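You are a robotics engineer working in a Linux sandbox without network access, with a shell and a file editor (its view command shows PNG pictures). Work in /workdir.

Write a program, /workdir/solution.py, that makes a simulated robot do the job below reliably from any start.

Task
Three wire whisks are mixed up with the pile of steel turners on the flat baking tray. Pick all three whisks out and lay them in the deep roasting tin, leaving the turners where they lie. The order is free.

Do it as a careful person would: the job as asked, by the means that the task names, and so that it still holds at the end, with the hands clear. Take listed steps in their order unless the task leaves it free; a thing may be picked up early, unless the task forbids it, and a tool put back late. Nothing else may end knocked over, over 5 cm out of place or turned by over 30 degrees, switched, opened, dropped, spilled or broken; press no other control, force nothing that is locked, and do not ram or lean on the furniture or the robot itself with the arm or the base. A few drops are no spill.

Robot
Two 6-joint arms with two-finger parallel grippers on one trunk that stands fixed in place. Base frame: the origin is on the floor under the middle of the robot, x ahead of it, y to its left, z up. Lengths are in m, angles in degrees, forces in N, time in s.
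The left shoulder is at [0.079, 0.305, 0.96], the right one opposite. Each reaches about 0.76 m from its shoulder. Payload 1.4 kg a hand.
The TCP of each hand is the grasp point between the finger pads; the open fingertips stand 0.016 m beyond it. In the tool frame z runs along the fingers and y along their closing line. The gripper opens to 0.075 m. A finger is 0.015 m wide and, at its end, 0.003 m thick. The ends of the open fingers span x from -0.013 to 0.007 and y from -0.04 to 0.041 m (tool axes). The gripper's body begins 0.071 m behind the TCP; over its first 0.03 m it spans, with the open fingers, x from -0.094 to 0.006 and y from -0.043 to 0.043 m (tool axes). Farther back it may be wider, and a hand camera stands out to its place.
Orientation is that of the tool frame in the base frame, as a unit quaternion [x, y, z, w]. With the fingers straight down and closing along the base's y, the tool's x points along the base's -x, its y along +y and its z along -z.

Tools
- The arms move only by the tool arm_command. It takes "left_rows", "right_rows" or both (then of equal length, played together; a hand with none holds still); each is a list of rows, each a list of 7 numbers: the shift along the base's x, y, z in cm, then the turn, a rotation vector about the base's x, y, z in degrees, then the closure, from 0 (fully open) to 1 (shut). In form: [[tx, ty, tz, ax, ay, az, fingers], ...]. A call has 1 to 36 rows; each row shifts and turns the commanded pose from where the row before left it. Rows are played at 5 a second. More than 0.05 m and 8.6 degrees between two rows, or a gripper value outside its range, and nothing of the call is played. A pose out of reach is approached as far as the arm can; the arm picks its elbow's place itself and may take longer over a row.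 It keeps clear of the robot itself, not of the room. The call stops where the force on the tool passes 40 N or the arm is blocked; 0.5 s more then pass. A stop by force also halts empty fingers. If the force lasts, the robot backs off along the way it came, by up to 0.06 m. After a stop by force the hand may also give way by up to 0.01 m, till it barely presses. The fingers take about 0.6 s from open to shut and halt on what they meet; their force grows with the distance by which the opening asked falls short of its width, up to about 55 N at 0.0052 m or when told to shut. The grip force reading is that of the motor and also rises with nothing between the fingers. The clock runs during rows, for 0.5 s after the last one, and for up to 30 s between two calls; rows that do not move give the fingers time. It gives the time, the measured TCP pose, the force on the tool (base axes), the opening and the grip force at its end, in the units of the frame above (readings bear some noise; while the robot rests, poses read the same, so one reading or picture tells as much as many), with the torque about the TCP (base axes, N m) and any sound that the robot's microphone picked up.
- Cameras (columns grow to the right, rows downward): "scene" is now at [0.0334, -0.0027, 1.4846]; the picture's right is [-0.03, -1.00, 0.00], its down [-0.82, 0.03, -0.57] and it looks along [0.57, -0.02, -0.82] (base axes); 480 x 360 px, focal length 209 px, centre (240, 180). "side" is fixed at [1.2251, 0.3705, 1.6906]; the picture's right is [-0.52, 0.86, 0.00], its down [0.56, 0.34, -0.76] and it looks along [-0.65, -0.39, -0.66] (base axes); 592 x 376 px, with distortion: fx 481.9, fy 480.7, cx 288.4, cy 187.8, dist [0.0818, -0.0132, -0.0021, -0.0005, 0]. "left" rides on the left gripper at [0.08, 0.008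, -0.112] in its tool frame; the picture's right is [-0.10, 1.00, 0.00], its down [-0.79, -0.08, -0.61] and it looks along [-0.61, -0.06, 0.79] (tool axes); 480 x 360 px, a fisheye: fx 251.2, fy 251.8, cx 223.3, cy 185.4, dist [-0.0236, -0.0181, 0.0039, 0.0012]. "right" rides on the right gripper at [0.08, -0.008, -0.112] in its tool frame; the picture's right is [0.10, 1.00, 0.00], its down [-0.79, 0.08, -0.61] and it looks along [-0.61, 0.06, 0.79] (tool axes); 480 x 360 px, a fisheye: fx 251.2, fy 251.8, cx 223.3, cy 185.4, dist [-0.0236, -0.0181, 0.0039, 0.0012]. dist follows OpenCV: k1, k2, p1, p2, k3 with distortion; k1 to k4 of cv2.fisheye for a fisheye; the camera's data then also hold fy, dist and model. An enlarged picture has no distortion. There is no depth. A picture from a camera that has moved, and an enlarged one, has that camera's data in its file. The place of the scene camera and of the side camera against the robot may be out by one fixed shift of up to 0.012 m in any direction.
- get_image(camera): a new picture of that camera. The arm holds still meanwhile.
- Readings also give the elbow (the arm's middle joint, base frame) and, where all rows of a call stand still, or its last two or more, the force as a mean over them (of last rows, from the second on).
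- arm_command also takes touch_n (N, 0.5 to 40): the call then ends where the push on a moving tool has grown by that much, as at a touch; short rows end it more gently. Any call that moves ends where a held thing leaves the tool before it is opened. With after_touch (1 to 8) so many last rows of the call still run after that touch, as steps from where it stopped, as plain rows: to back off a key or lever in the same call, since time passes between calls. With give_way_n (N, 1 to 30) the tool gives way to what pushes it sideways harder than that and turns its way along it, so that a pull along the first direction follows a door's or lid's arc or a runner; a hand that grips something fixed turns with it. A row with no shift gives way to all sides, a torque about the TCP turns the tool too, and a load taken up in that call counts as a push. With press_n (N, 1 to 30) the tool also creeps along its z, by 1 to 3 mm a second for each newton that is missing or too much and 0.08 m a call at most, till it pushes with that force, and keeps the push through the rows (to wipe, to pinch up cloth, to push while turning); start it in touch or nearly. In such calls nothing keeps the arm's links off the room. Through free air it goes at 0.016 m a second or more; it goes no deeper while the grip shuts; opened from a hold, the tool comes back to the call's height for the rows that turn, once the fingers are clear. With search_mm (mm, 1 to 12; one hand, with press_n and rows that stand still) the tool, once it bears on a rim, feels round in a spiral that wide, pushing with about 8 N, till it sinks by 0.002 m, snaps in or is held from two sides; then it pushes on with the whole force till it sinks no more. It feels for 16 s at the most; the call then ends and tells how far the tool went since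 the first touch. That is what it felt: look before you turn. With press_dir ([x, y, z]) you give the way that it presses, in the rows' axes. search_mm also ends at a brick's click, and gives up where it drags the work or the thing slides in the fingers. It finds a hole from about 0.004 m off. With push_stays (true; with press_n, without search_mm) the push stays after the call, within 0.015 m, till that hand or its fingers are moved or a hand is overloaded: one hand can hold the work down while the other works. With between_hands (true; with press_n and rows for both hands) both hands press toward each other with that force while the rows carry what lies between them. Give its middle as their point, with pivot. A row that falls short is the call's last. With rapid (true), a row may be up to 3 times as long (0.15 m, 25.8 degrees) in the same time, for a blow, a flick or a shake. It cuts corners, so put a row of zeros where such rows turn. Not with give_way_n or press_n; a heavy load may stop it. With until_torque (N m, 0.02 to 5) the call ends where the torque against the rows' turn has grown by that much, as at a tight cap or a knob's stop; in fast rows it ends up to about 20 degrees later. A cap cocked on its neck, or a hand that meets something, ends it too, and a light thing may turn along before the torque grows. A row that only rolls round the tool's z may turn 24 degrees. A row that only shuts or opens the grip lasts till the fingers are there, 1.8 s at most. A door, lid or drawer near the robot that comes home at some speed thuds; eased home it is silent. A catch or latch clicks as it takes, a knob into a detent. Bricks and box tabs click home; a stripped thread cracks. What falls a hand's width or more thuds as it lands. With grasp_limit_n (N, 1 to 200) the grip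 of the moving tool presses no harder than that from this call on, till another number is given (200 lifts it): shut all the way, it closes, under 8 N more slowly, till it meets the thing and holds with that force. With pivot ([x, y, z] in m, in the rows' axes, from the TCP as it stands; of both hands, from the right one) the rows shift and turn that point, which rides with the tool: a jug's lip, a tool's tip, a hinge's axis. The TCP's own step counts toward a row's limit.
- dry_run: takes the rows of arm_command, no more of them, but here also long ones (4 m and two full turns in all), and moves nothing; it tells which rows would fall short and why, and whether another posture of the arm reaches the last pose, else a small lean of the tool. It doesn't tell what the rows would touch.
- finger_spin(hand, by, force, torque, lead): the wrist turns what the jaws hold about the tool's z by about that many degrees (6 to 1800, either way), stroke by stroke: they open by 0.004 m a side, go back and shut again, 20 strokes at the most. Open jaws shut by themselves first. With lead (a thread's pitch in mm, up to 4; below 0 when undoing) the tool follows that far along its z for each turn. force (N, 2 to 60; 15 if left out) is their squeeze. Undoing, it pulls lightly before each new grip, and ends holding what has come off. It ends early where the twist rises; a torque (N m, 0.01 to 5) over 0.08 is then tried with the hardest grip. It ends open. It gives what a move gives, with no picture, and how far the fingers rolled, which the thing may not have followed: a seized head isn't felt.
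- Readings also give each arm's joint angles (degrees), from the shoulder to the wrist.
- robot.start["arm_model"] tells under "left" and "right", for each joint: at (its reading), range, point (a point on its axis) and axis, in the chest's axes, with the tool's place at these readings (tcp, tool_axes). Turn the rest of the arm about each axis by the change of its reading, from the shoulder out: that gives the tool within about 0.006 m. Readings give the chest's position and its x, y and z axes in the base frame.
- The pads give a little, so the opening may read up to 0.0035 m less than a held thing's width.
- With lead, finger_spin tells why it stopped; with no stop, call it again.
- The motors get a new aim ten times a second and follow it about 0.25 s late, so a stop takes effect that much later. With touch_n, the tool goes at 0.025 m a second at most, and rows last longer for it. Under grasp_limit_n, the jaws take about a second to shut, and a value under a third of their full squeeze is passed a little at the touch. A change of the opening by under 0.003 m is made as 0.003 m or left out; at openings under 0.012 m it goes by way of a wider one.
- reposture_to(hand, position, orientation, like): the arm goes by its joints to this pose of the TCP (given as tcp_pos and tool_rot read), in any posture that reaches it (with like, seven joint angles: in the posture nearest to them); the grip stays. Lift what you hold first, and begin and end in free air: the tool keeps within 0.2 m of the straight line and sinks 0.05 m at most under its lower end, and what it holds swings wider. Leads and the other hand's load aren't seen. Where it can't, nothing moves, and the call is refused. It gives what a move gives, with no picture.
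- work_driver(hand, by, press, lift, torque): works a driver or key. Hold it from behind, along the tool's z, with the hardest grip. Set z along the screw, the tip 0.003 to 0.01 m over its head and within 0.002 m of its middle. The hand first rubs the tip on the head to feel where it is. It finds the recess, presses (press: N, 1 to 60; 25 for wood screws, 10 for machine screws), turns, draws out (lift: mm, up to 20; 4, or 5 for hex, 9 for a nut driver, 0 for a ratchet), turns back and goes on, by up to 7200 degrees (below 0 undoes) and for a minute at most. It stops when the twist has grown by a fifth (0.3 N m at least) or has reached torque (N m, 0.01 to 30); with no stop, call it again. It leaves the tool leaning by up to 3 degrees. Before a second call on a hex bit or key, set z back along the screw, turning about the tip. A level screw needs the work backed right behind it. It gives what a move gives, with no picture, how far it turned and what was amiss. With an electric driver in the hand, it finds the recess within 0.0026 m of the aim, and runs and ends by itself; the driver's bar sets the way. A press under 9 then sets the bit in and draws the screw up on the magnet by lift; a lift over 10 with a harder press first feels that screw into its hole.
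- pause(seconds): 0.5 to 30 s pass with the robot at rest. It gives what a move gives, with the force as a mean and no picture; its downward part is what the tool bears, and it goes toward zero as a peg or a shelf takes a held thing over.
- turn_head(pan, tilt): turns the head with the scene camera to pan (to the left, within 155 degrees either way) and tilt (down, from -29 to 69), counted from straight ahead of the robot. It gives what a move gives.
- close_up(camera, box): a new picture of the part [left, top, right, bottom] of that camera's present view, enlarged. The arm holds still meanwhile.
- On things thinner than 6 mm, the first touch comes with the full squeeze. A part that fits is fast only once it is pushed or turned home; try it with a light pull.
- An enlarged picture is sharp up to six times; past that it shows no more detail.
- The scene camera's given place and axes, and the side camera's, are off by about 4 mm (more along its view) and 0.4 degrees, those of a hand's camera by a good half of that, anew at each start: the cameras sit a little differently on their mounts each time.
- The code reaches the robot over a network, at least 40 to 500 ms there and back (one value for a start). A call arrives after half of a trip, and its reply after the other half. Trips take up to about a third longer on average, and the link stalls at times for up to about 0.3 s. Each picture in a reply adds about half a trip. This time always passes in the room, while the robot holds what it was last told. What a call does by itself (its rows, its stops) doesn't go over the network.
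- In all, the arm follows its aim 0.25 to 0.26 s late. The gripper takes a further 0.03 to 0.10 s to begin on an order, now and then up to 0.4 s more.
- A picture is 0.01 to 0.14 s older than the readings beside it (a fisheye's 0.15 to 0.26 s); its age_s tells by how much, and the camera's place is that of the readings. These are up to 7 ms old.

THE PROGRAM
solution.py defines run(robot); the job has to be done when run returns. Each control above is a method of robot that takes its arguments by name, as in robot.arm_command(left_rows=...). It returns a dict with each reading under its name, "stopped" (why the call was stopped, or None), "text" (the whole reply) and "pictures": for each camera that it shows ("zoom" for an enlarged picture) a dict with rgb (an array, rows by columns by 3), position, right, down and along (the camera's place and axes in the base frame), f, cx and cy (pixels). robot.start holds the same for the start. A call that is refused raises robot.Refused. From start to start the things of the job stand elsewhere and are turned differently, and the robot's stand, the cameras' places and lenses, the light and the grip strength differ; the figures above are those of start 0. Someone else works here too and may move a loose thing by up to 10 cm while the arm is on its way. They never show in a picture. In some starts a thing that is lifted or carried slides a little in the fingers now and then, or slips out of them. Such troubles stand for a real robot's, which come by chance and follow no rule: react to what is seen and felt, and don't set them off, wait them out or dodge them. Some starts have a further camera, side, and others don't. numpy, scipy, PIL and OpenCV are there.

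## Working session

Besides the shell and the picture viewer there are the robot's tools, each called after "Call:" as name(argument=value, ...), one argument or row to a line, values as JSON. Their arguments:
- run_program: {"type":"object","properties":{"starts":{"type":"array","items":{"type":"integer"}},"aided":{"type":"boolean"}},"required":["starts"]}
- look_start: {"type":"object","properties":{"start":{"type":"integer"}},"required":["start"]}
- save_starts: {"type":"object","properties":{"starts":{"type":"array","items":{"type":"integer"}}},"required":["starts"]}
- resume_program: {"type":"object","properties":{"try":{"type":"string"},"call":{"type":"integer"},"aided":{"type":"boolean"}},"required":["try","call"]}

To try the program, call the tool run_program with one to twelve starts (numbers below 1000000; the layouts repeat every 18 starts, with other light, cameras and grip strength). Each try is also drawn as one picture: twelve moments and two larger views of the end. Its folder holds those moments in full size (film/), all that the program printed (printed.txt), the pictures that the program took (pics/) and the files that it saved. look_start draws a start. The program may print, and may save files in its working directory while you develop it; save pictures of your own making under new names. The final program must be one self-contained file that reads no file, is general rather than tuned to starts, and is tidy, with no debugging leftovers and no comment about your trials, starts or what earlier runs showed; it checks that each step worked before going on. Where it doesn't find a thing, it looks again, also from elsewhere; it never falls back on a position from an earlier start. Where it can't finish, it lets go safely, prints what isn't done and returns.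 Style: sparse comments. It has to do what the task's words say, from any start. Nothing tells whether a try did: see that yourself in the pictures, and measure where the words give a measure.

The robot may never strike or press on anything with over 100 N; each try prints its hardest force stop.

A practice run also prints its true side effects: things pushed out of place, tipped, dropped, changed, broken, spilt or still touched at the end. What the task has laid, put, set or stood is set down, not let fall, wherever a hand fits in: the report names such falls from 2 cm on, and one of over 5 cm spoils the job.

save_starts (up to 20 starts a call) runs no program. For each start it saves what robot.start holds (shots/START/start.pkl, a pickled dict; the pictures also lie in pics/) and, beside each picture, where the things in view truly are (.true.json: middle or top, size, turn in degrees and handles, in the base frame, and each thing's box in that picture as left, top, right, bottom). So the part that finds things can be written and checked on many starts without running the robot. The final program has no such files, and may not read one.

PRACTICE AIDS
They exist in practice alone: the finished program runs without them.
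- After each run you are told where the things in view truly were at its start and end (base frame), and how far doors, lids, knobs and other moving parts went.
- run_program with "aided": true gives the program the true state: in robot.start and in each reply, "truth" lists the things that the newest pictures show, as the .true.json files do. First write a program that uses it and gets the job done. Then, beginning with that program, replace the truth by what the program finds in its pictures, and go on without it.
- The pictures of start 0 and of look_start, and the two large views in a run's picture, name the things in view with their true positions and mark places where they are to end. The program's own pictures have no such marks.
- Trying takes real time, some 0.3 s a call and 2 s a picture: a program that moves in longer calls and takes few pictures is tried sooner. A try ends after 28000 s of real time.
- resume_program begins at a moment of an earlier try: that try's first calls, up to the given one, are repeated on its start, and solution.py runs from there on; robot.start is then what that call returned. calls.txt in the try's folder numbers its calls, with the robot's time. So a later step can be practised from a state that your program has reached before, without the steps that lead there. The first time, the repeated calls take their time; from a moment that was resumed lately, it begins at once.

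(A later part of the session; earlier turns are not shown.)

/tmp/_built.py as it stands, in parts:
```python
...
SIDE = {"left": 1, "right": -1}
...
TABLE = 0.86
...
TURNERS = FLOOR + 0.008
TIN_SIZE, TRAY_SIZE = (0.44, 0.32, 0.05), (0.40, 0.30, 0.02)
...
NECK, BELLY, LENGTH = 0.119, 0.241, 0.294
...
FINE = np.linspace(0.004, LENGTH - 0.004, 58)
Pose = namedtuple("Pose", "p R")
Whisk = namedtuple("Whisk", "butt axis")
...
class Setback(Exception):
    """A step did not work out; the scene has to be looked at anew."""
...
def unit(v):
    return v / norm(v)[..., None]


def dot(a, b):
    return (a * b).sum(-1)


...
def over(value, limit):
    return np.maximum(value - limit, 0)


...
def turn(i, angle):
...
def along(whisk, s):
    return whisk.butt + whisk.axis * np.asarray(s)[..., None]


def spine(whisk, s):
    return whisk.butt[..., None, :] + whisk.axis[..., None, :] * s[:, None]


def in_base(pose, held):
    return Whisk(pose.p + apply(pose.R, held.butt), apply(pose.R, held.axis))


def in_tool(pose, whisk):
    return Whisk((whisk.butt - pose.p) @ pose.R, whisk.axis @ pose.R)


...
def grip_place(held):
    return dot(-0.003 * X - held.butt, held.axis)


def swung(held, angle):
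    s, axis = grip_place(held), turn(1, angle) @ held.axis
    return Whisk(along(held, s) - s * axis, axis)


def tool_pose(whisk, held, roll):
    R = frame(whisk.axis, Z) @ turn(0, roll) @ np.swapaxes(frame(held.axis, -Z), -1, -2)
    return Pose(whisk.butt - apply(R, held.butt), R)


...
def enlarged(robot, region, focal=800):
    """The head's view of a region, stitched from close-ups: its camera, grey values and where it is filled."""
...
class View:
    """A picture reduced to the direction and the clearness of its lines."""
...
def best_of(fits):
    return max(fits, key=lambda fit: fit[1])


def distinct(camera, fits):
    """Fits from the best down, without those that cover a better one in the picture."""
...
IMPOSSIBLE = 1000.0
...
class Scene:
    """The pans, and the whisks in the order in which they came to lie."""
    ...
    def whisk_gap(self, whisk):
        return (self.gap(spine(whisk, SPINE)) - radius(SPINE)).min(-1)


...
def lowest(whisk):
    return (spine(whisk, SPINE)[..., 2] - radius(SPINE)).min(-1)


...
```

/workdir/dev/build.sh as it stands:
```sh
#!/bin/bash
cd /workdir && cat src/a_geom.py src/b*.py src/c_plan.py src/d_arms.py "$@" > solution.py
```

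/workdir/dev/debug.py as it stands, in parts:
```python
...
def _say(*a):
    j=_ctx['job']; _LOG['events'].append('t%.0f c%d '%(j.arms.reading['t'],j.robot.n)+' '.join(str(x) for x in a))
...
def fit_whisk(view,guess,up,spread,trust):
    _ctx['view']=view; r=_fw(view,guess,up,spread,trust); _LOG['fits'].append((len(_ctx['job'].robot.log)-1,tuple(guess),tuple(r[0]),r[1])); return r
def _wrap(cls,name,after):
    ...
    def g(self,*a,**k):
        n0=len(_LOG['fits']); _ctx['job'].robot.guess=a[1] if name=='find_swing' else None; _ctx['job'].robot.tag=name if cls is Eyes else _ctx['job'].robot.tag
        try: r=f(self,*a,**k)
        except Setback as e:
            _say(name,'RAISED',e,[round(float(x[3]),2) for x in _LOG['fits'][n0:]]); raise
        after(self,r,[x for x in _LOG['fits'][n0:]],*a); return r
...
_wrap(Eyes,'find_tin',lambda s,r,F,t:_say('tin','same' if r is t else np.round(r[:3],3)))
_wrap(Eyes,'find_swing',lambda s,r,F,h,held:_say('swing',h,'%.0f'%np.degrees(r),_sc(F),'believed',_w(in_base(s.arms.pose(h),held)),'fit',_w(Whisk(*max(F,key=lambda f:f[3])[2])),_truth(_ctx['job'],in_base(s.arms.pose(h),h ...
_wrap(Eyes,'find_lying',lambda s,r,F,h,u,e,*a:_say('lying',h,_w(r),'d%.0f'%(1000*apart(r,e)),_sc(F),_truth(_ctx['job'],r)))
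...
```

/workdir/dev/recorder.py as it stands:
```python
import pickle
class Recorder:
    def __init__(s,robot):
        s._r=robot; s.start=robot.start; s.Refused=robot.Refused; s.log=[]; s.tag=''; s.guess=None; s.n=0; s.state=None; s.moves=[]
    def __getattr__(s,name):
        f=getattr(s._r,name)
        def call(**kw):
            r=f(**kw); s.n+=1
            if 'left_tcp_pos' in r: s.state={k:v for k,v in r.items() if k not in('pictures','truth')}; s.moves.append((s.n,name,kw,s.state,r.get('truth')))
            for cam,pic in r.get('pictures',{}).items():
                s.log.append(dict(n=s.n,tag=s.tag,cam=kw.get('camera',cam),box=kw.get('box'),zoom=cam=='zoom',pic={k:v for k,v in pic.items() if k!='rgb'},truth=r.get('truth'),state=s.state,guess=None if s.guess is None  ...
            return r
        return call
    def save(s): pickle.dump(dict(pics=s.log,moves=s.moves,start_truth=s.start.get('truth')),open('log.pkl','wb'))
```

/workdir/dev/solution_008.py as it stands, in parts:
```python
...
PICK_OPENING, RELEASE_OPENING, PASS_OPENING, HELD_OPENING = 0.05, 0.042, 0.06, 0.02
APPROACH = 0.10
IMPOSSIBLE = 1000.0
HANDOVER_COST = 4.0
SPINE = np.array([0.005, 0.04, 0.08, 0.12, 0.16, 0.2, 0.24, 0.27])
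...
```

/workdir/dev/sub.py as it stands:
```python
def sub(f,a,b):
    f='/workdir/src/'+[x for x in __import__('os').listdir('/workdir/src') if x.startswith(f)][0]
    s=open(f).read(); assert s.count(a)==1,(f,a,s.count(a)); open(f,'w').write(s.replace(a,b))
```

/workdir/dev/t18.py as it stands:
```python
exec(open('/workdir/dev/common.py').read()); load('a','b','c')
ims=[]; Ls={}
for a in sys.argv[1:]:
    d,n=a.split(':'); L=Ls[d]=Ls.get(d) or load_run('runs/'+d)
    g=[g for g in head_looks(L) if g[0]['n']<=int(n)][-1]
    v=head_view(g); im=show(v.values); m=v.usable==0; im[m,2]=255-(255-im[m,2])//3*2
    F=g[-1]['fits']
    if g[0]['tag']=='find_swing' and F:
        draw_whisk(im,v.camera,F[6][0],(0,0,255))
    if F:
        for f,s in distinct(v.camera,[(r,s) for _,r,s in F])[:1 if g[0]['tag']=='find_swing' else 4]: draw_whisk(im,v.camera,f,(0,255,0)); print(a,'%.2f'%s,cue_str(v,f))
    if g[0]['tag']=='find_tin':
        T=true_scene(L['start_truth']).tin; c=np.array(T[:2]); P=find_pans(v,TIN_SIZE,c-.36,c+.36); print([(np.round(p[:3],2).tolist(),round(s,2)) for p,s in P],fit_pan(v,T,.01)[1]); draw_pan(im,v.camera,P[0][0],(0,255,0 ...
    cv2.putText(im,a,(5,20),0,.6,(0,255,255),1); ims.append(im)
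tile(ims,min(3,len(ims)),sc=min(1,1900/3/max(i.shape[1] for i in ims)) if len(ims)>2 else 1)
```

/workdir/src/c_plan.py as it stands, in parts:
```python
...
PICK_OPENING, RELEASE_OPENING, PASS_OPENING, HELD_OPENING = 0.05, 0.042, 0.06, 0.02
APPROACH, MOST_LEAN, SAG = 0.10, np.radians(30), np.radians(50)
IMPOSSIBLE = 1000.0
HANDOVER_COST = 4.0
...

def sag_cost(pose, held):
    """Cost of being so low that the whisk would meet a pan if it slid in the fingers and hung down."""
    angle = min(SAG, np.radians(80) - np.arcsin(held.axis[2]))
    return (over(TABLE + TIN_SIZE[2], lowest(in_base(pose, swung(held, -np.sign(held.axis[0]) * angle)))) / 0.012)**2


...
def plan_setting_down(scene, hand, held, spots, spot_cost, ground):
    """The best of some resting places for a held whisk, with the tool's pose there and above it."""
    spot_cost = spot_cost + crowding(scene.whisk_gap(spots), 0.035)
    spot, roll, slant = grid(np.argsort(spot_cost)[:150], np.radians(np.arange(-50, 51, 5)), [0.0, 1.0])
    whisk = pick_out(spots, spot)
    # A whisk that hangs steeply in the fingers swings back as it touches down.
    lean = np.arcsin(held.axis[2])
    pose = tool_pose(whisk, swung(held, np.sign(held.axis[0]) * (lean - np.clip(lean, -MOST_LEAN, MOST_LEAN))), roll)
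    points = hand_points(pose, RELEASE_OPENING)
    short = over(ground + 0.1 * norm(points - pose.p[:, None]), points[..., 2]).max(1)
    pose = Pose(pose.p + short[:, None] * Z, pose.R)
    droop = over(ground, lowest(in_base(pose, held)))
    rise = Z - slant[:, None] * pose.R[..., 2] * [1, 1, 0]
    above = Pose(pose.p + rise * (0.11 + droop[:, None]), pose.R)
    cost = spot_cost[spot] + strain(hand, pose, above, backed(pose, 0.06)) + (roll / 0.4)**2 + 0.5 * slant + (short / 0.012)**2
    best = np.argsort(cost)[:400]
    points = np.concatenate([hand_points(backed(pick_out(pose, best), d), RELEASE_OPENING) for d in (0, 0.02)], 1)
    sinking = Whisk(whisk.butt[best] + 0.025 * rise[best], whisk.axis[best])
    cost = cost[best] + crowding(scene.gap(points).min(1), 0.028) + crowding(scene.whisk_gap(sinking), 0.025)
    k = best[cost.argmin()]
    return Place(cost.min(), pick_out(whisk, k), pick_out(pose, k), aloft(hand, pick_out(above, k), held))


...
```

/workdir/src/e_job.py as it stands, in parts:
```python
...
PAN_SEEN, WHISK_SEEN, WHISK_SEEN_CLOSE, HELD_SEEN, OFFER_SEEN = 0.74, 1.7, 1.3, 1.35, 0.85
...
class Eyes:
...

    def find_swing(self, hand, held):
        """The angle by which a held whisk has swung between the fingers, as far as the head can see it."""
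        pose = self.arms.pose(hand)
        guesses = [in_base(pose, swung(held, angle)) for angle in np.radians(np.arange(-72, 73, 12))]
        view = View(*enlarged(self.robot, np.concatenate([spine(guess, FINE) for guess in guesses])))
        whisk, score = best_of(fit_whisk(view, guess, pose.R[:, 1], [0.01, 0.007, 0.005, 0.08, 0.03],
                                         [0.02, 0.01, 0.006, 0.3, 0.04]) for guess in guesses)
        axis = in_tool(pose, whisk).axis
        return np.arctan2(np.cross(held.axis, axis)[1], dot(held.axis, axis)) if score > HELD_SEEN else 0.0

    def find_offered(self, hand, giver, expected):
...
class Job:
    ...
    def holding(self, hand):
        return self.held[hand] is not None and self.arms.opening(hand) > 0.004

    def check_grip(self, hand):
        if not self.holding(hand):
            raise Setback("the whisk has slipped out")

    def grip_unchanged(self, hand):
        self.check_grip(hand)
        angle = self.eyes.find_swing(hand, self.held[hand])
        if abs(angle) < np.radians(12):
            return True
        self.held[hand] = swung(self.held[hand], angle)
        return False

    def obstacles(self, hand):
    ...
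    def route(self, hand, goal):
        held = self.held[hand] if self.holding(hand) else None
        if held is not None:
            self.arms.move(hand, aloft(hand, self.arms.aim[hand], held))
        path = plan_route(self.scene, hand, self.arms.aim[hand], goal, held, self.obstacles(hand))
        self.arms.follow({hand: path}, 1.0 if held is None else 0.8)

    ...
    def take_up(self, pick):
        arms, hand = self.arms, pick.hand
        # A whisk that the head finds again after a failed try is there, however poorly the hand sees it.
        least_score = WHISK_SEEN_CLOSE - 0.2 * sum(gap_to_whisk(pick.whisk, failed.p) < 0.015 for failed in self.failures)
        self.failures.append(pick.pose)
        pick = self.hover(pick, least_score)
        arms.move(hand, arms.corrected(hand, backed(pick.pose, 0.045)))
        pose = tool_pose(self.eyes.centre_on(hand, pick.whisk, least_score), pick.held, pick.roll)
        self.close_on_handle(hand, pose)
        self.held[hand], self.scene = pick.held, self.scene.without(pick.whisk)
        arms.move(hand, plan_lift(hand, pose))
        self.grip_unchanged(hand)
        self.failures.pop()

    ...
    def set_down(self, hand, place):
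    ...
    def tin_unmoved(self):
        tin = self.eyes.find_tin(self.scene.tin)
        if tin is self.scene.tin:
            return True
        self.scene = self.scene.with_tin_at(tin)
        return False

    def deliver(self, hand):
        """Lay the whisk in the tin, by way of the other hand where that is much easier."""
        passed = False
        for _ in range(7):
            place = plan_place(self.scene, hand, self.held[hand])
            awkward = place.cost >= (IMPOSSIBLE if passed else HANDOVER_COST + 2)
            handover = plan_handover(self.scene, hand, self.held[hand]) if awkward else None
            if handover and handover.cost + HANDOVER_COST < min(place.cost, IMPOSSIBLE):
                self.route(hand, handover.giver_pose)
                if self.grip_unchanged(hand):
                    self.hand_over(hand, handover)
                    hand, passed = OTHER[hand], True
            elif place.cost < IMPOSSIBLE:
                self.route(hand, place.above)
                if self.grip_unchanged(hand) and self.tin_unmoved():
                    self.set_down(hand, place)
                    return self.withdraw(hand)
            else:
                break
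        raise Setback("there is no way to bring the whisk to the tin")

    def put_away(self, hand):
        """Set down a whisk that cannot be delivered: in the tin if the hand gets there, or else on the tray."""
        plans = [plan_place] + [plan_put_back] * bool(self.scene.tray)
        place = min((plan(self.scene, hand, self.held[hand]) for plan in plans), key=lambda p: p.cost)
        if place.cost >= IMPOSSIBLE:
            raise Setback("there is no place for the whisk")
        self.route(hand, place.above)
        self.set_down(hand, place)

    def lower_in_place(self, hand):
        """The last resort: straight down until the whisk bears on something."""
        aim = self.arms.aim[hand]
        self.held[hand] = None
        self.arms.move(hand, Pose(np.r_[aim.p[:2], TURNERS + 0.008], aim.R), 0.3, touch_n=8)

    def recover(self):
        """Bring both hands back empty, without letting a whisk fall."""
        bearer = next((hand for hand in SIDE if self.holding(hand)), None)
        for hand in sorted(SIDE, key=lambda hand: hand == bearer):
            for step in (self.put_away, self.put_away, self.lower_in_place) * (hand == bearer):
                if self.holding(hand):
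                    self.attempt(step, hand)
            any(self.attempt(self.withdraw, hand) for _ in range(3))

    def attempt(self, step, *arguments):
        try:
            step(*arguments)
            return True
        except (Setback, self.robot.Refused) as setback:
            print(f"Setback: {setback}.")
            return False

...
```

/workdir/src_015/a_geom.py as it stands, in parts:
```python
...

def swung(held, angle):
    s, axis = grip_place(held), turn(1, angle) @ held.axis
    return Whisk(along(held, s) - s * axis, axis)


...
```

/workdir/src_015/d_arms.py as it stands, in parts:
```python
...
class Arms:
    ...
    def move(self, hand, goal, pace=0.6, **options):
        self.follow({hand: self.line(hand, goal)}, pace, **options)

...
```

View /workdir/dev/t.png

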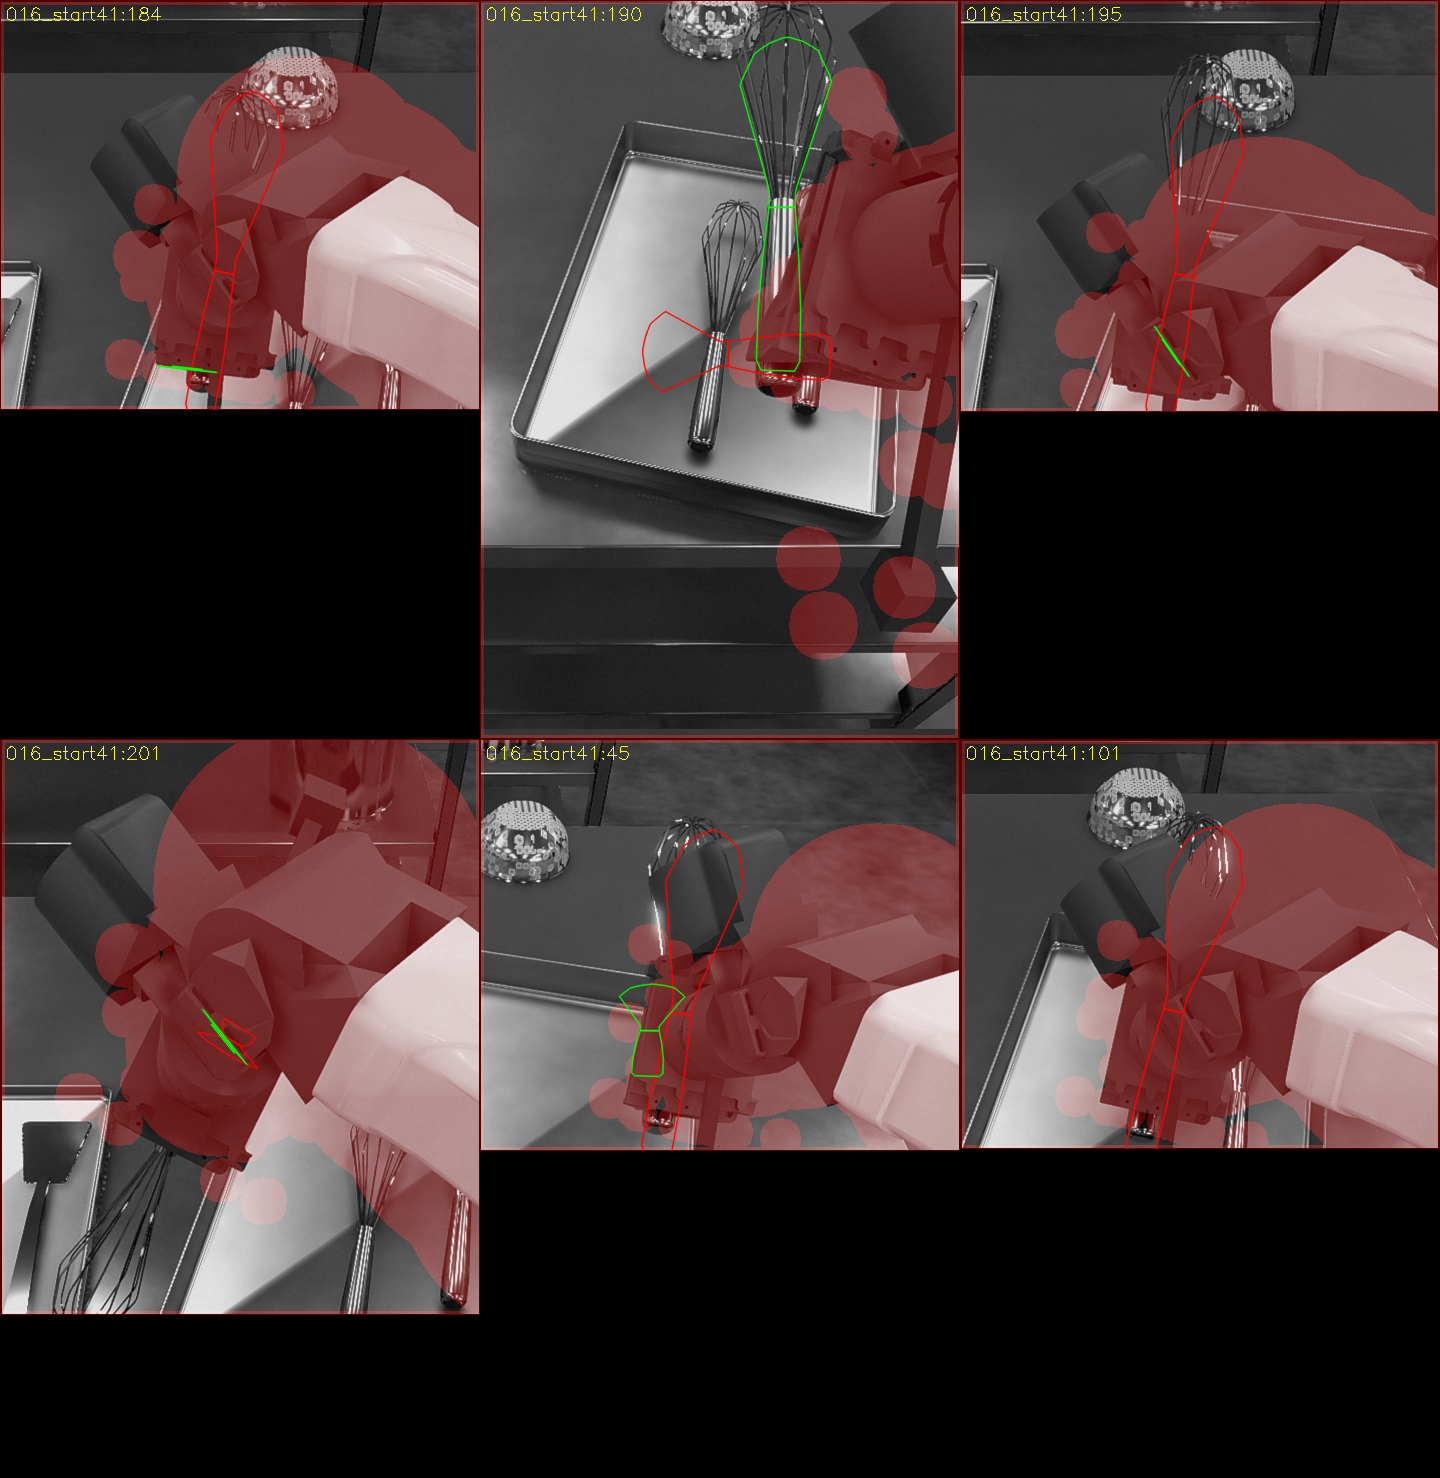

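```bash
cd /workdir; cat > /tmp/e.py <<'E'
exec(open('/workdir/dev/sub.py').read())
sub('c','''def sag_cost(pose, held):
    """Cost of being so low that the whisk would meet a pan if it slid in the fingers and hung down."""
    angle = min(SAG, np.radians(80) - np.arcsin(held.axis[2]))
    return (over(TABLE + TIN_SIZE[2], lowest(in_base(pose, swung(held, -np.sign(held.axis[0]) * angle)))) / 0.012)**2
''','''def sagging(pose, held):
    """Where the whisk would hang after a slide in the fingers."""
    return in_base(pose, leaning(held, min(np.arcsin(held.axis[2]) + SAG, STEEPEST)))


def sag_cost(pose, held):
    return (over(TABLE + TIN_SIZE[2], lowest(sagging(pose, held))) / 0.012)**2
''')
sub('c','''APPROACH, MOST_LEAN, SAG = 0.10, np.radians(30), np.radians(50)
''','''APPROACH = 0.10
MOST_LEAN, SAG, STEEPEST = np.radians([30, 50, 80])
''')
sub('a','''def swung(held, angle):
    s, axis = grip_place(held), turn(1, angle) @ held.axis
    return Whisk(along(held, s) - s * axis, axis)
''','''def leaning(held, lean):
    """A held whisk after it has swung about its grip to this lean."""
    s, axis = grip_place(held), np.array([np.sign(held.axis[0]) * np.cos(lean), 0, np.sin(lean)])
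    return Whisk(along(held, s) - s * axis, axis)
''')
sub('c','''    lean = np.arcsin(held.axis[2])
    pose = tool_pose(whisk, swung(held, np.sign(held.axis[0]) * (lean - np.clip(lean, -MOST_LEAN, MOST_LEAN))), roll)
''','''    pose = tool_pose(whisk, leaning(held, np.clip(np.arcsin(held.axis[2]), -MOST_LEAN, MOST_LEAN)), roll)
''')
sub('c','''    best = np.argsort(cost)[:400]
''','''    cost += 2 * (Scene(scene.tin, None, []).whisk_gap(sagging(above, held)) < 0.008)
    best = np.argsort(cost)[:400]
''')
sub('e','''    def find_swing(self, hand, held):
        """The angle by which a held whisk has swung between the fingers, as far as the head can see it."""
        pose = self.arms.pose(hand)
        guesses = [in_base(pose, swung(held, angle)) for angle in np.radians(np.arange(-72, 73, 12))]
        view = View(*enlarged(self.robot, np.concatenate([spine(guess, FINE) for guess in guesses])))
        whisk, score = best_of(fit_whisk(view, guess, pose.R[:, 1], [0.01, 0.007, 0.005, 0.08, 0.03],
                                         [0.02, 0.01, 0.006, 0.3, 0.04]) for guess in guesses)
        axis = in_tool(pose, whisk).axis
        return np.arctan2(np.cross(held.axis, axis)[1], dot(held.axis, axis)) if score > HELD_SEEN else 0.0
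''','''    def find_held(self, hand, held):
        """The same grip, unless the head sees that the whisk has swung between the fingers."""
        pose = self.arms.pose(hand)
        guesses = [in_base(pose, leaning(held, lean)) for lean in np.radians(np.arange(-48, 73, 12))]
        view = View(*enlarged(self.robot, np.concatenate([spine(guess, FINE) for guess in guesses])))
        fits = [fit_whisk(view, guess, pose.R[:, 1], [0.01, 0.007, 0.005, 0.08, 0.03], [0.02, 0.01, 0.006, 0.3, 0.04])
                for guess in guesses]
        for whisk, score in distinct(view.camera, fits):
            end_on = abs(dot(whisk.axis, unit(along(whisk, NECK) - view.camera.position))) > 0.9
            if score > HELD_SEEN and not end_on:
                seen = leaning(held, min(np.arcsin(in_tool(pose, whisk).axis[2]), STEEPEST))
                return seen if dot(seen.axis, held.axis) < np.cos(np.radians(12)) else held
        return held
''')
sub('e','''        angle = self.eyes.find_swing(hand, self.held[hand])
        if abs(angle) < np.radians(12):
            return True
        self.held[hand] = swung(self.held[hand], angle)
        return False
''','''        before = self.held[hand]
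        self.held[hand] = self.eyes.find_held(hand, before)
        return self.held[hand] is before
''')
sub('e','''        self.grip_unchanged(hand)
        self.failures.pop()''','''        self.check_grip(hand)
        self.failures.pop()''')
sub('e','if self.grip_unchanged(hand) and self.tin_unmoved():','if self.tin_unmoved():')
sub('e','''    def put_away(self, hand):
        """Set down a whisk that cannot be delivered: in the tin if the hand gets there, or else on the tray."""
        plans = [plan_place] + [plan_put_back] * bool(self.scene.tray)
        place = min((plan(self.scene, hand, self.held[hand]) for plan in plans), key=lambda p: p.cost)
        if place.cost >= IMPOSSIBLE:
            raise Setback("there is no place for the whisk")
        self.route(hand, place.above)
        self.set_down(hand, place)

    def lower_in_place(self, hand):
        """The last resort: straight down until the whisk bears on something."""
        aim = self.arms.aim[hand]
        self.held[hand] = None
        self.arms.move(hand, Pose(np.r_[aim.p[:2], TURNERS + 0.008], aim.R), 0.3, touch_n=8)

    def recover(self):
        """Bring both hands back empty, without letting a whisk fall."""
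        bearer = next((hand for hand in SIDE if self.holding(hand)), None)
        for hand in sorted(SIDE, key=lambda hand: hand == bearer):
            for step in (self.put_away, self.put_away, self.lower_in_place) * (hand == bearer):
                if self.holding(hand):
                    self.attempt(step, hand)
            any(self.attempt(self.withdraw, hand) for _ in range(3))
''','''    def carry_to(self, hand, place):
        self.route(hand, place.above)
        self.set_down(hand, place)

    def put_away(self, hand):
        """Set down a whisk that cannot be delivered: in the tin, on the tray, or at worst on what is under it."""
        plans = [plan_place] + [plan_put_back] * bool(self.scene.tray)
        for place in sorted((plan(self.scene, hand, self.held[hand]) for plan in plans), key=lambda place: place.cost) * 2:
            if self.holding(hand) and place.cost < IMPOSSIBLE:
                self.attempt(self.carry_to, hand, place)
        if self.holding(hand):
            aim = self.arms.aim[hand]
            self.arms.move(hand, Pose(np.r_[aim.p[:2], TURNERS + 0.008], aim.R), 0.3, touch_n=18)

    def recover(self):
        """Bring both hands back empty, without letting a whisk fall."""
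        bearer = next((hand for hand in SIDE if self.holding(hand)), None)
        for hand in sorted(SIDE, key=lambda hand: hand == bearer):
            if hand == bearer:
                self.attempt(self.put_away, hand)
            any(self.attempt(self.withdraw, hand) for _ in range(3))
''')
s=open('/workdir/dev/debug.py').read()
s=s.replace("name=='find_swing'","name=='find_held'").replace("""_wrap(Eyes,'find_swing',lambda s,r,F,h,held:_say('swing',h,'%.0f'%np.degrees(r),""","""_wrap(Eyes,'find_held',lambda s,r,F,h,held:_say('swing',h,'%.0f'%np.degrees(np.arcsin(r.axis[2])-np.arcsin(held.axis[2])),""")
open('/workdir/dev/debug.py','w').write(s)
E
python3 /tmp/e.py; sed -i "s/'find_swing'/'find_held'/g; s/F\[6\]/F[4]/g" dev/t17.py dev/t18.py; grep -n "swung" src/*.py; (python3 dev/t20.py 0 > /tmp/o0 &  python3 dev/t20.py 1 > /tmp/o1; wait); cat /tmp/o0 /tmp/o1 | cut -c1-30 | column -c 200; cut -c1-250 runs/016_start25/events.txt | sed -n 20,45p
```

```text
src/a_geom.py:165:    """A held whisk after it has swung about its grip to this lean."""
src/e_job.py:94:        """The same grip, unless the head sees that the whisk has swung between the fingers."""
t90 c51 tin same
t101 c53 reach right [ 0. -1.  5.] lag [-4. -4.  2.] F [1.0, -0.2, 1.0]
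t102 c54 grip right 0.042 0.0419 F [2.6, 1.2, 1.8]
t102 c54 set down right cost2.7 (0.667 0.019 0.888 y13 t5)
t113 c67 survey tin [0.682 0.115 0.222] tray [ 0.518  0.492 -0.002] (0.389 0.481 0.895 y-86 t5) (0.493 0.463 0.896 y-92 t5) (0.667 0.005 0.887 y12 t5) [2.33, 2.21, 2.11, 1.47, 1.45] TRUE (0.667 0.011 0.882 y8 t120) (0.496 0.463 0.900 y-90 t2) (0.393 
t113 c67 choose ('left', 1.8, '(0.493 0.463 0.896 y-92 t5)', 's0.092', 'ax', [-0.94, -0.0, -0.34], 'roll5')
t134 c70 lying left (0.495 0.462 0.896 y-89 t5) d4 [1.65, 1.53, 1.39, 1.33] TRUE (0.496 0.463 0.900 y-90 t2)
t138 c73 centre (0.498 0.462 0.896 y-88 t5) d2 [1.51]
t141 c74 reach left [ 2. -2. -0.] lag [ 3. -2.  6.] F [0.2, -0.2, 1.3]
t143 c75 grip left 0 0.0192 F [1.2, -0.6, 1.5]
t145 c78 swing left 7 [1.66, 0.66, 0.41, 0.29] believed (0.496 0.460 0.987 y-88 t5) fit (0.487 0.454 0.974 y-93 t-2) TRUE (0.495 0.464 0.971 y-90 t9)
t159 c80 routed left w 0.0169 believed (0.473 0.023 1.046 y16 t-0)
t159 c82 swing left 11 [1.91, 0.62, 0.61, 0.54] believed (0.473 0.023 1.046 y16 t-0) fit (0.463 -0.006 1.035 y6 t-5) TRUE (0.469 0.002 1.035 y3 t100)
t169 c85 offered (0.478 0.007 1.041 y12 t-1) exp (0.473 0.023 1.046 y16 t-0) s0.091 [2.21] TRUE (0.468 0.001 1.035 y3 t100)
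t172 c86 reach right [-1.  1.  3.] lag [ 1. -1.  3.] F [4.6, -1.2, 2.5]
t172 c88 offered (0.472 0.004 1.044 y13 t-1) exp (0.478 0.007 1.041 y12 t-1) s0.097 [1.95] TRUE (0.468 0.001 1.035 y3 t100)
t175 c89 reach right [-1. -0.  3.] lag [-0. -1.  7.] F [0.5, 0.2, 2.1]
t176 c90 reach right [-0.  0. -2.] lag [-0. -0.  5.] F [-1.1, -1.2, 0.5]
t178 c91 grip right 0 0.0195 F [0.1, -0.7, 1.9]
t179 c92 grip left 0.042 0.0419 F [-2.4, 0.5, -0.5]
t189 c95 handed over cost5.7 taken s0.027 [-0.94  0.    0.34] roll50
t192 c97 routed right w 0.0195 believed (0.606 0.033 1.051 y12 t12)
t192 c100 swing right -5 [1.63, 1.12, 0.68, 0.38] believed (0.606 0.033 1.051 y12 t12) fit (0.583 0.021 1.055 y8 t16) TRUE (0.603 0.028 1.035 y4 t110)
t192 c105 tin same
t202 c107 reach right [-1. -1. -0.] lag [-5. -6. -5.] F [-11.6, -8.1, -2.5]
t204 c108 grip right 0.042 0.0425 F [-4.2, -3.2, -0.1]bash: column: command not found
```

```bash
cd /workdir; cat /tmp/o0 /tmp/o1 | awk '{print $1,$2,$3,$4,$(NF-3),$(NF-2),$(NF-1),$NF}' | paste - - -; cut -c1-250 runs/016_start25/events.txt | sed -n '1,20p;45,80p'
```

```text
0 l0.0 dir7 ho0.3 z1.04 t24 sag0.0 sl47	0 l0.2 dir7 ho0.3 z1.04 t25 sag0.0 sl49	0 l0.5 dir1000 ho0.7 z1.04 t23 sag0.0 sl44
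2 l0.0 dir5 ho0.9 z1.03 t5 sag0.0 sl13	2 l0.2 dir13 ho1.9 z1.06 t15 sag0.0 sl17	2 l0.3 dir1000 ho3.8 z1.05 t14 sag0.0 sl31
4 l0.0 dir1000 ho0.3 z1.04 t24 sag0.0 sl48	4 l0.2 dir1000 ho0.8 z1.04 t23 sag0.0 sl44	4 l0.6 dir1000 ho1.9 z1.03 t23 sag0.0 sl55
8 l0.0 dir1000 ho0.4 z1.05 t17 sag0.0 sl13	8 l0.2 dir1000 ho0.9 z1.06 t15 sag0.0 sl18	8 l0.5 dir1000 ho2.1 z1.05 t15 sag0.1 sl25
10 l0.9 dir1 ho0.3 z1.01 t18 sag0.0 sl31	10 l1.0 dir2 ho0.9 z1.05 t1 sag0.0 sl10	10 l1.3 dir6 ho2.8 z1.04 t5 sag0.0 sl14
12 l0.0 dir1000 ho0.3 z1.04 t25 sag0.0 sl53	12 l0.3 dir1000 ho0.3 z1.04 t23 sag0.0 sl45	12 l0.9 dir1000 ho0.2 z1.04 t24 sag0.0 sl49
14 l0.0 dir3 ho0.3 z1.03 t14 sag0.0 sl18	14 l0.2 dir5 ho0.9 z1.04 t5 sag0.0 sl13	14 l0.6 dir1000 ho2.1 z1.06 t15 sag0.0 sl18
16 l0.0 dir9 ho0.3 z1.04 t24 sag0.0 sl49	16 l0.2 dir1000 ho0.3 z1.04 t25 sag0.0 sl52	16 l0.6 dir1000 ho0.3 z1.04 t25 sag0.0 sl52
1 r4.9 dir0 ho1002.7 z1.07 t-4 sag0.1 sl13	1 l0.3 dir1000 ho0.3 z1.05 t21 sag0.0 sl31	1 l1.3 dir1000 ho0.5 z1.06 t19 sag0.0 sl25
3 l1.3 dir5 ho0.2 z1.03 t5 sag0.0 sl18	3 l0.2 dir1000 ho0.3 z1.04 t25 sag0.0 sl52	3 l0.3 dir1000 ho0.3 z1.04 t24 sag0.0 sl49
5 l0.0 dir14 ho0.3 z1.04 t22 sag0.0 sl40	5 l0.2 dir1000 ho0.3 z1.04 t23 sag0.0 sl46	5 l0.6 dir8 ho0.5 z1.04 t20 sag0.0 sl36
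7 l0.9 dir1000 ho2.7 z1.03 t24 sag0.0 sl54	7 l1.7 dir1000 ho5.2 z1.02 t23 sag0.0 sl60	7 l2.2 dir1000 ho10.7 z1.02 t14 sag0.0 sl43
9 l0.1 dir1000 ho0.6 z1.04 t20 sag0.0 sl34	9 l0.3 dir1000 ho1.9 z1.05 t19 sag0.0 sl38	9 l0.9 dir1000 ho4.5 z1.02 t18 sag0.0 sl58
11 r4.8 dir0 ho5.4 z1.04 t14 sag0.0 sl20	11 l0.3 dir1000 ho1.9 z1.06 t12 sag0.0 sl12	11 l0.9 dir1000 ho3.5 z1.05 t12 sag0.0 sl17
13 l0.9 dir5 ho0.2 z1.03 t5 sag0.0 sl20	13 l0.0 dir1000 ho0.3 z1.04 t25 sag0.0 sl52	13 l0.3 dir1000 ho0.3 z1.04 t25 sag0.0 sl52
15 l0.1 dir1000 ho0.9 z1.06 t14 sag0.0 sl12	15 l0.3 dir1000 ho1.4 z1.06 t14 sag0.0 sl15	15 l1.0 dir1000 ho3.1 z1.05 t13 sag0.0 sl23
17 l0.6 dir3 ho0.2 z1.03 t14 sag0.0 sl22	17 r5.9 dir1 ho5.8 z1.07 t-5 sag0.6 sl13	17 l0.2 dir8 ho0.3 z1.04 t25 sag0.0 sl52
t6 c12 survey tin [0.683 0.115 0.221] tray [ 0.517  0.491 -0.001] (0.582 0.479 0.895 y-87 t5) (0.390 0.478 0.895 y-86 t5) (0.493 0.463 0.896 y-91 t5) [2.32, 2.19, 2.16, 1.48, 1.37] TRUE (0.591 0.485 0.895 y-87 t7) (0.496 0.463 0.900 y-90 t2) (0.393 0
t6 c12 choose ('left', 0.9, '(0.582 0.479 0.895 y-87 t5)', 's0.093', 'ax', [-0.98, -0.0, -0.17], 'roll20')
t27 c15 lying left (0.589 0.482 0.895 y-84 t5) d6 [1.67, 1.39, 1.34, 1.22] TRUE (0.591 0.485 0.895 y-87 t7)
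t32 c18 centre (0.589 0.482 0.895 y-83 t5) d2 [1.7]
t35 c19 reach left [-1. -2. -2.] lag [-1. -1.  4.] F [3.1, 1.3, 1.5]
t37 c20 grip left 0 0.017 F [1.9, 1.2, 2.1]
t39 c23 swing left -1 [1.64, 0.74, 0.69, 0.45] believed (0.555 0.468 0.972 y-83 t5) fit (0.548 0.465 0.972 y-85 t5) TRUE (0.555 0.472 0.973 y-86 t11)
t53 c25 routed left w 0.017 believed (0.523 0.023 1.046 y16 t-0)
t53 c27 swing left -0 [1.78, 0.57, 0.53] believed (0.523 0.023 1.046 y16 t-0) fit (0.520 0.015 1.046 y16 t0) TRUE (0.518 0.022 1.044 y13 t98)
t64 c30 offered (0.521 0.024 1.049 y22 t2) exp (0.523 0.023 1.046 y16 t-0) s0.094 [1.87] TRUE (0.518 0.022 1.043 y13 t98)
t67 c31 reach right [-0. -1.  0.] lag [-1. -3.  1.] F [-6.5, -0.8, -1.4]
t67 c33 offered (0.516 0.020 1.051 y22 t3) exp (0.521 0.024 1.049 y22 t2) s0.100 [1.77] TRUE (0.518 0.021 1.043 y13 t98)
t70 c34 reach right [1. 2. 4.] lag [-0. -0.  5.] F [1.9, -0.4, 0.8]
t72 c36 reach right [ 1.  0. -5.] lag [ 1.  1. -6.] F [10.2, 1.3, 1.7]
t74 c37 grip right 0 0.0198 F [3.7, 0.6, -0.1]
t75 c38 grip left 0.042 0.042 F [0.6, 0.4, 0.1]
t86 c41 handed over cost3.2 taken s0.027 [-0.94  0.    0.34] roll50
t90 c43 routed right w 0.0198 believed (0.618 -0.039 1.064 y8 t21)
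t90 c46 swing right 1 [1.76, 1.24, 1.03, 0.88] believed (0.618 -0.039 1.064 y8 t21) fit (0.604 -0.042 1.057 y7 t20) TRUE (0.622 -0.038 1.040 y4 t122)
t90 c51 tin same
t204 c108 grip right 0.042 0.0425 F [-4.2, -3.2, -0.1]
t204 c108 set down right cost4.9 (0.647 0.107 0.888 y13 t5)
t217 c122 survey tin [0.683 0.115 0.223] tray [ 0.518  0.493 -0.006] (0.389 0.481 0.895 y-85 t5) (0.667 0.002 0.887 y11 t5) (0.644 0.094 0.887 y10 t5) [2.23, 2.22, 2.08, 1.51, 1.47] TRUE (0.667 0.011 0.882 y8 t120) (0.644 0.100 0.882 y6 t120) (0.393 
t217 c122 choose ('left', 2.2, '(0.389 0.481 0.895 y-85 t5)', 's0.092', 'ax', [-0.94, -0.0, -0.34], 'roll-5')
t234 c125 lying left (0.395 0.483 0.895 y-84 t5) d5 [1.63, 1.33, 1.26, 1.18] TRUE (0.393 0.486 0.896 y-85 t3)
t238 c128 centre (0.395 0.483 0.895 y-84 t5) d1 [1.61]
t241 c129 reach left [ 2. -2.  1.] lag [ 2. -1.  4.] F [1.1, -1.0, 2.5]
t243 c130 grip left 0 0.0192 F [-0.6, -1.3, 2.1]
t245 c131 FAILED transfer stopped in row 7 (left hand): the held thing left the tool; the commanded pose is now the measured one
t247 c132 grip left 0.042 0.0421 F [1.2, 0.5, -0.8]
t257 c135 recovered
t257 c145 survey tin [0.683 0.115 0.222] tray [ 0.517  0.493 -0.007] (0.666 0.002 0.887 y11 t5) (0.643 0.094 0.887 y10 t5) (0.391 0.497 0.895 y-89 t4) [2.29, 2.23, 2.08, 1.48, 1.46] TRUE (0.667 0.011 0.882 y8 t120) (0.644 0.100 0.882 y6 t120) (0.392 
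t257 c145 choose ('left', 5.0, '(0.391 0.497 0.895 y-89 t4)', 's0.080', 'ax', [0.98, -0.0, -0.17], 'roll10')
t275 c148 lying left (0.402 0.498 0.895 y-85 t5) d9 [1.6, 1.4, 1.33, 1.17] TRUE (0.392 0.496 0.902 y-87 t4)
t280 c151 centre (0.401 0.498 0.895 y-86 t5) d2 [1.55]
t283 c152 reach left [ 0. -1.  2.] lag [1. 1. 8.] F [0.2, 0.2, 3.5]
t285 c153 grip left 0 0.02 F [-0.8, -1.4, 2.6]
t287 c156 swing left -10 [1.67, 1.18, 0.88, 0.6] believed (0.402 0.499 0.989 y-86 t5) fit (0.398 0.506 0.976 y-85 t-5) TRUE (0.394 0.498 0.991 y-88 t5)
t287 c156 FAILED transfer None
t306 c159 routed left w 0.0199 believed (0.439 0.488 1.034 y94 t15)
t309 c161 reach left [-1.  0.  1.] lag [-3. -4.  0.] F [-2.5, -1.7, -0.9]
t311 c162 grip left 0.042 0.0419 F [-1.1, -1.4, 0.1]
t311 c162 set down left cost1.6 (0.447 0.492 0.896 y90 t5)
t322 c165 recovered
t322 c175 survey tin [0.683 0.115 0.222] tray [ 0.518  0.492 -0.003] (0.667 0.002 0.887 y11 t5) (0.643 0.094 0.887 y10 t5) (0.441 0.502 0.895 y87 t5) [2.22, 2.22, 2.09, 1.47, 1.43] TRUE (0.667 0.011 0.882 y8 t120) (0.644 0.100 0.882 y6 t120) (0.444 0
t322 c175 choose ('left', 0.2, '(0.441 0.502 0.895 y87 t5)', 's0.093', 'ax', [-1.0, 0.0, 0.0], 'roll-10')
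t342 c178 lying left (0.445 0.502 0.895 y89 t5) d10 [1.76, 1.33, 1.27, 0.73] TRUE (0.444 0.505 0.897 y86 t3)
t346 c181 centre (0.447 0.502 0.895 y87 t5) d2 [1.68]
t349 c182 reach left [1. 1. 2.] lag [ 2. -0.  6.] F [-0.2, -0.1, 2.0]
t351 c183 grip left 0 0.0195 F [-0.4, -0.8, 1.2]
t353 c186 swing left 1 [1.47, 0.98, 0.71, 0.45] believed (0.445 0.500 0.984 y88 t4) fit (0.443 0.509 0.974 y87 t3) TRUE (0.444 0.503 0.984 y86 t1)
t365 c188 routed left w 0.0195 believed (0.588 0.240 1.028 y31 t11)
t365 c190 swing left 2 [1.47, 0.54, 0.4] believed (0.588 0.240 1.028 y31 t11) fit (0.582 0.236 1.036 y29 t11) TRUE (0.589 0.241 1.030 y27 t27)
t365 c195 tin same
t376 c197 reach left [3. 0. 1.] lag [-3.  4. -3.] F [-5.4, 1.0, -0.8]
t378 c198 grip left 0.042 0.0425 F [-3.7, 0.7, -0.9]
```

```bash
cd /workdir; dev/build.sh src/e_job.py dev/recorder.py dev/debug.py; python3 -c "import solution"
```

```text
(no output)
```

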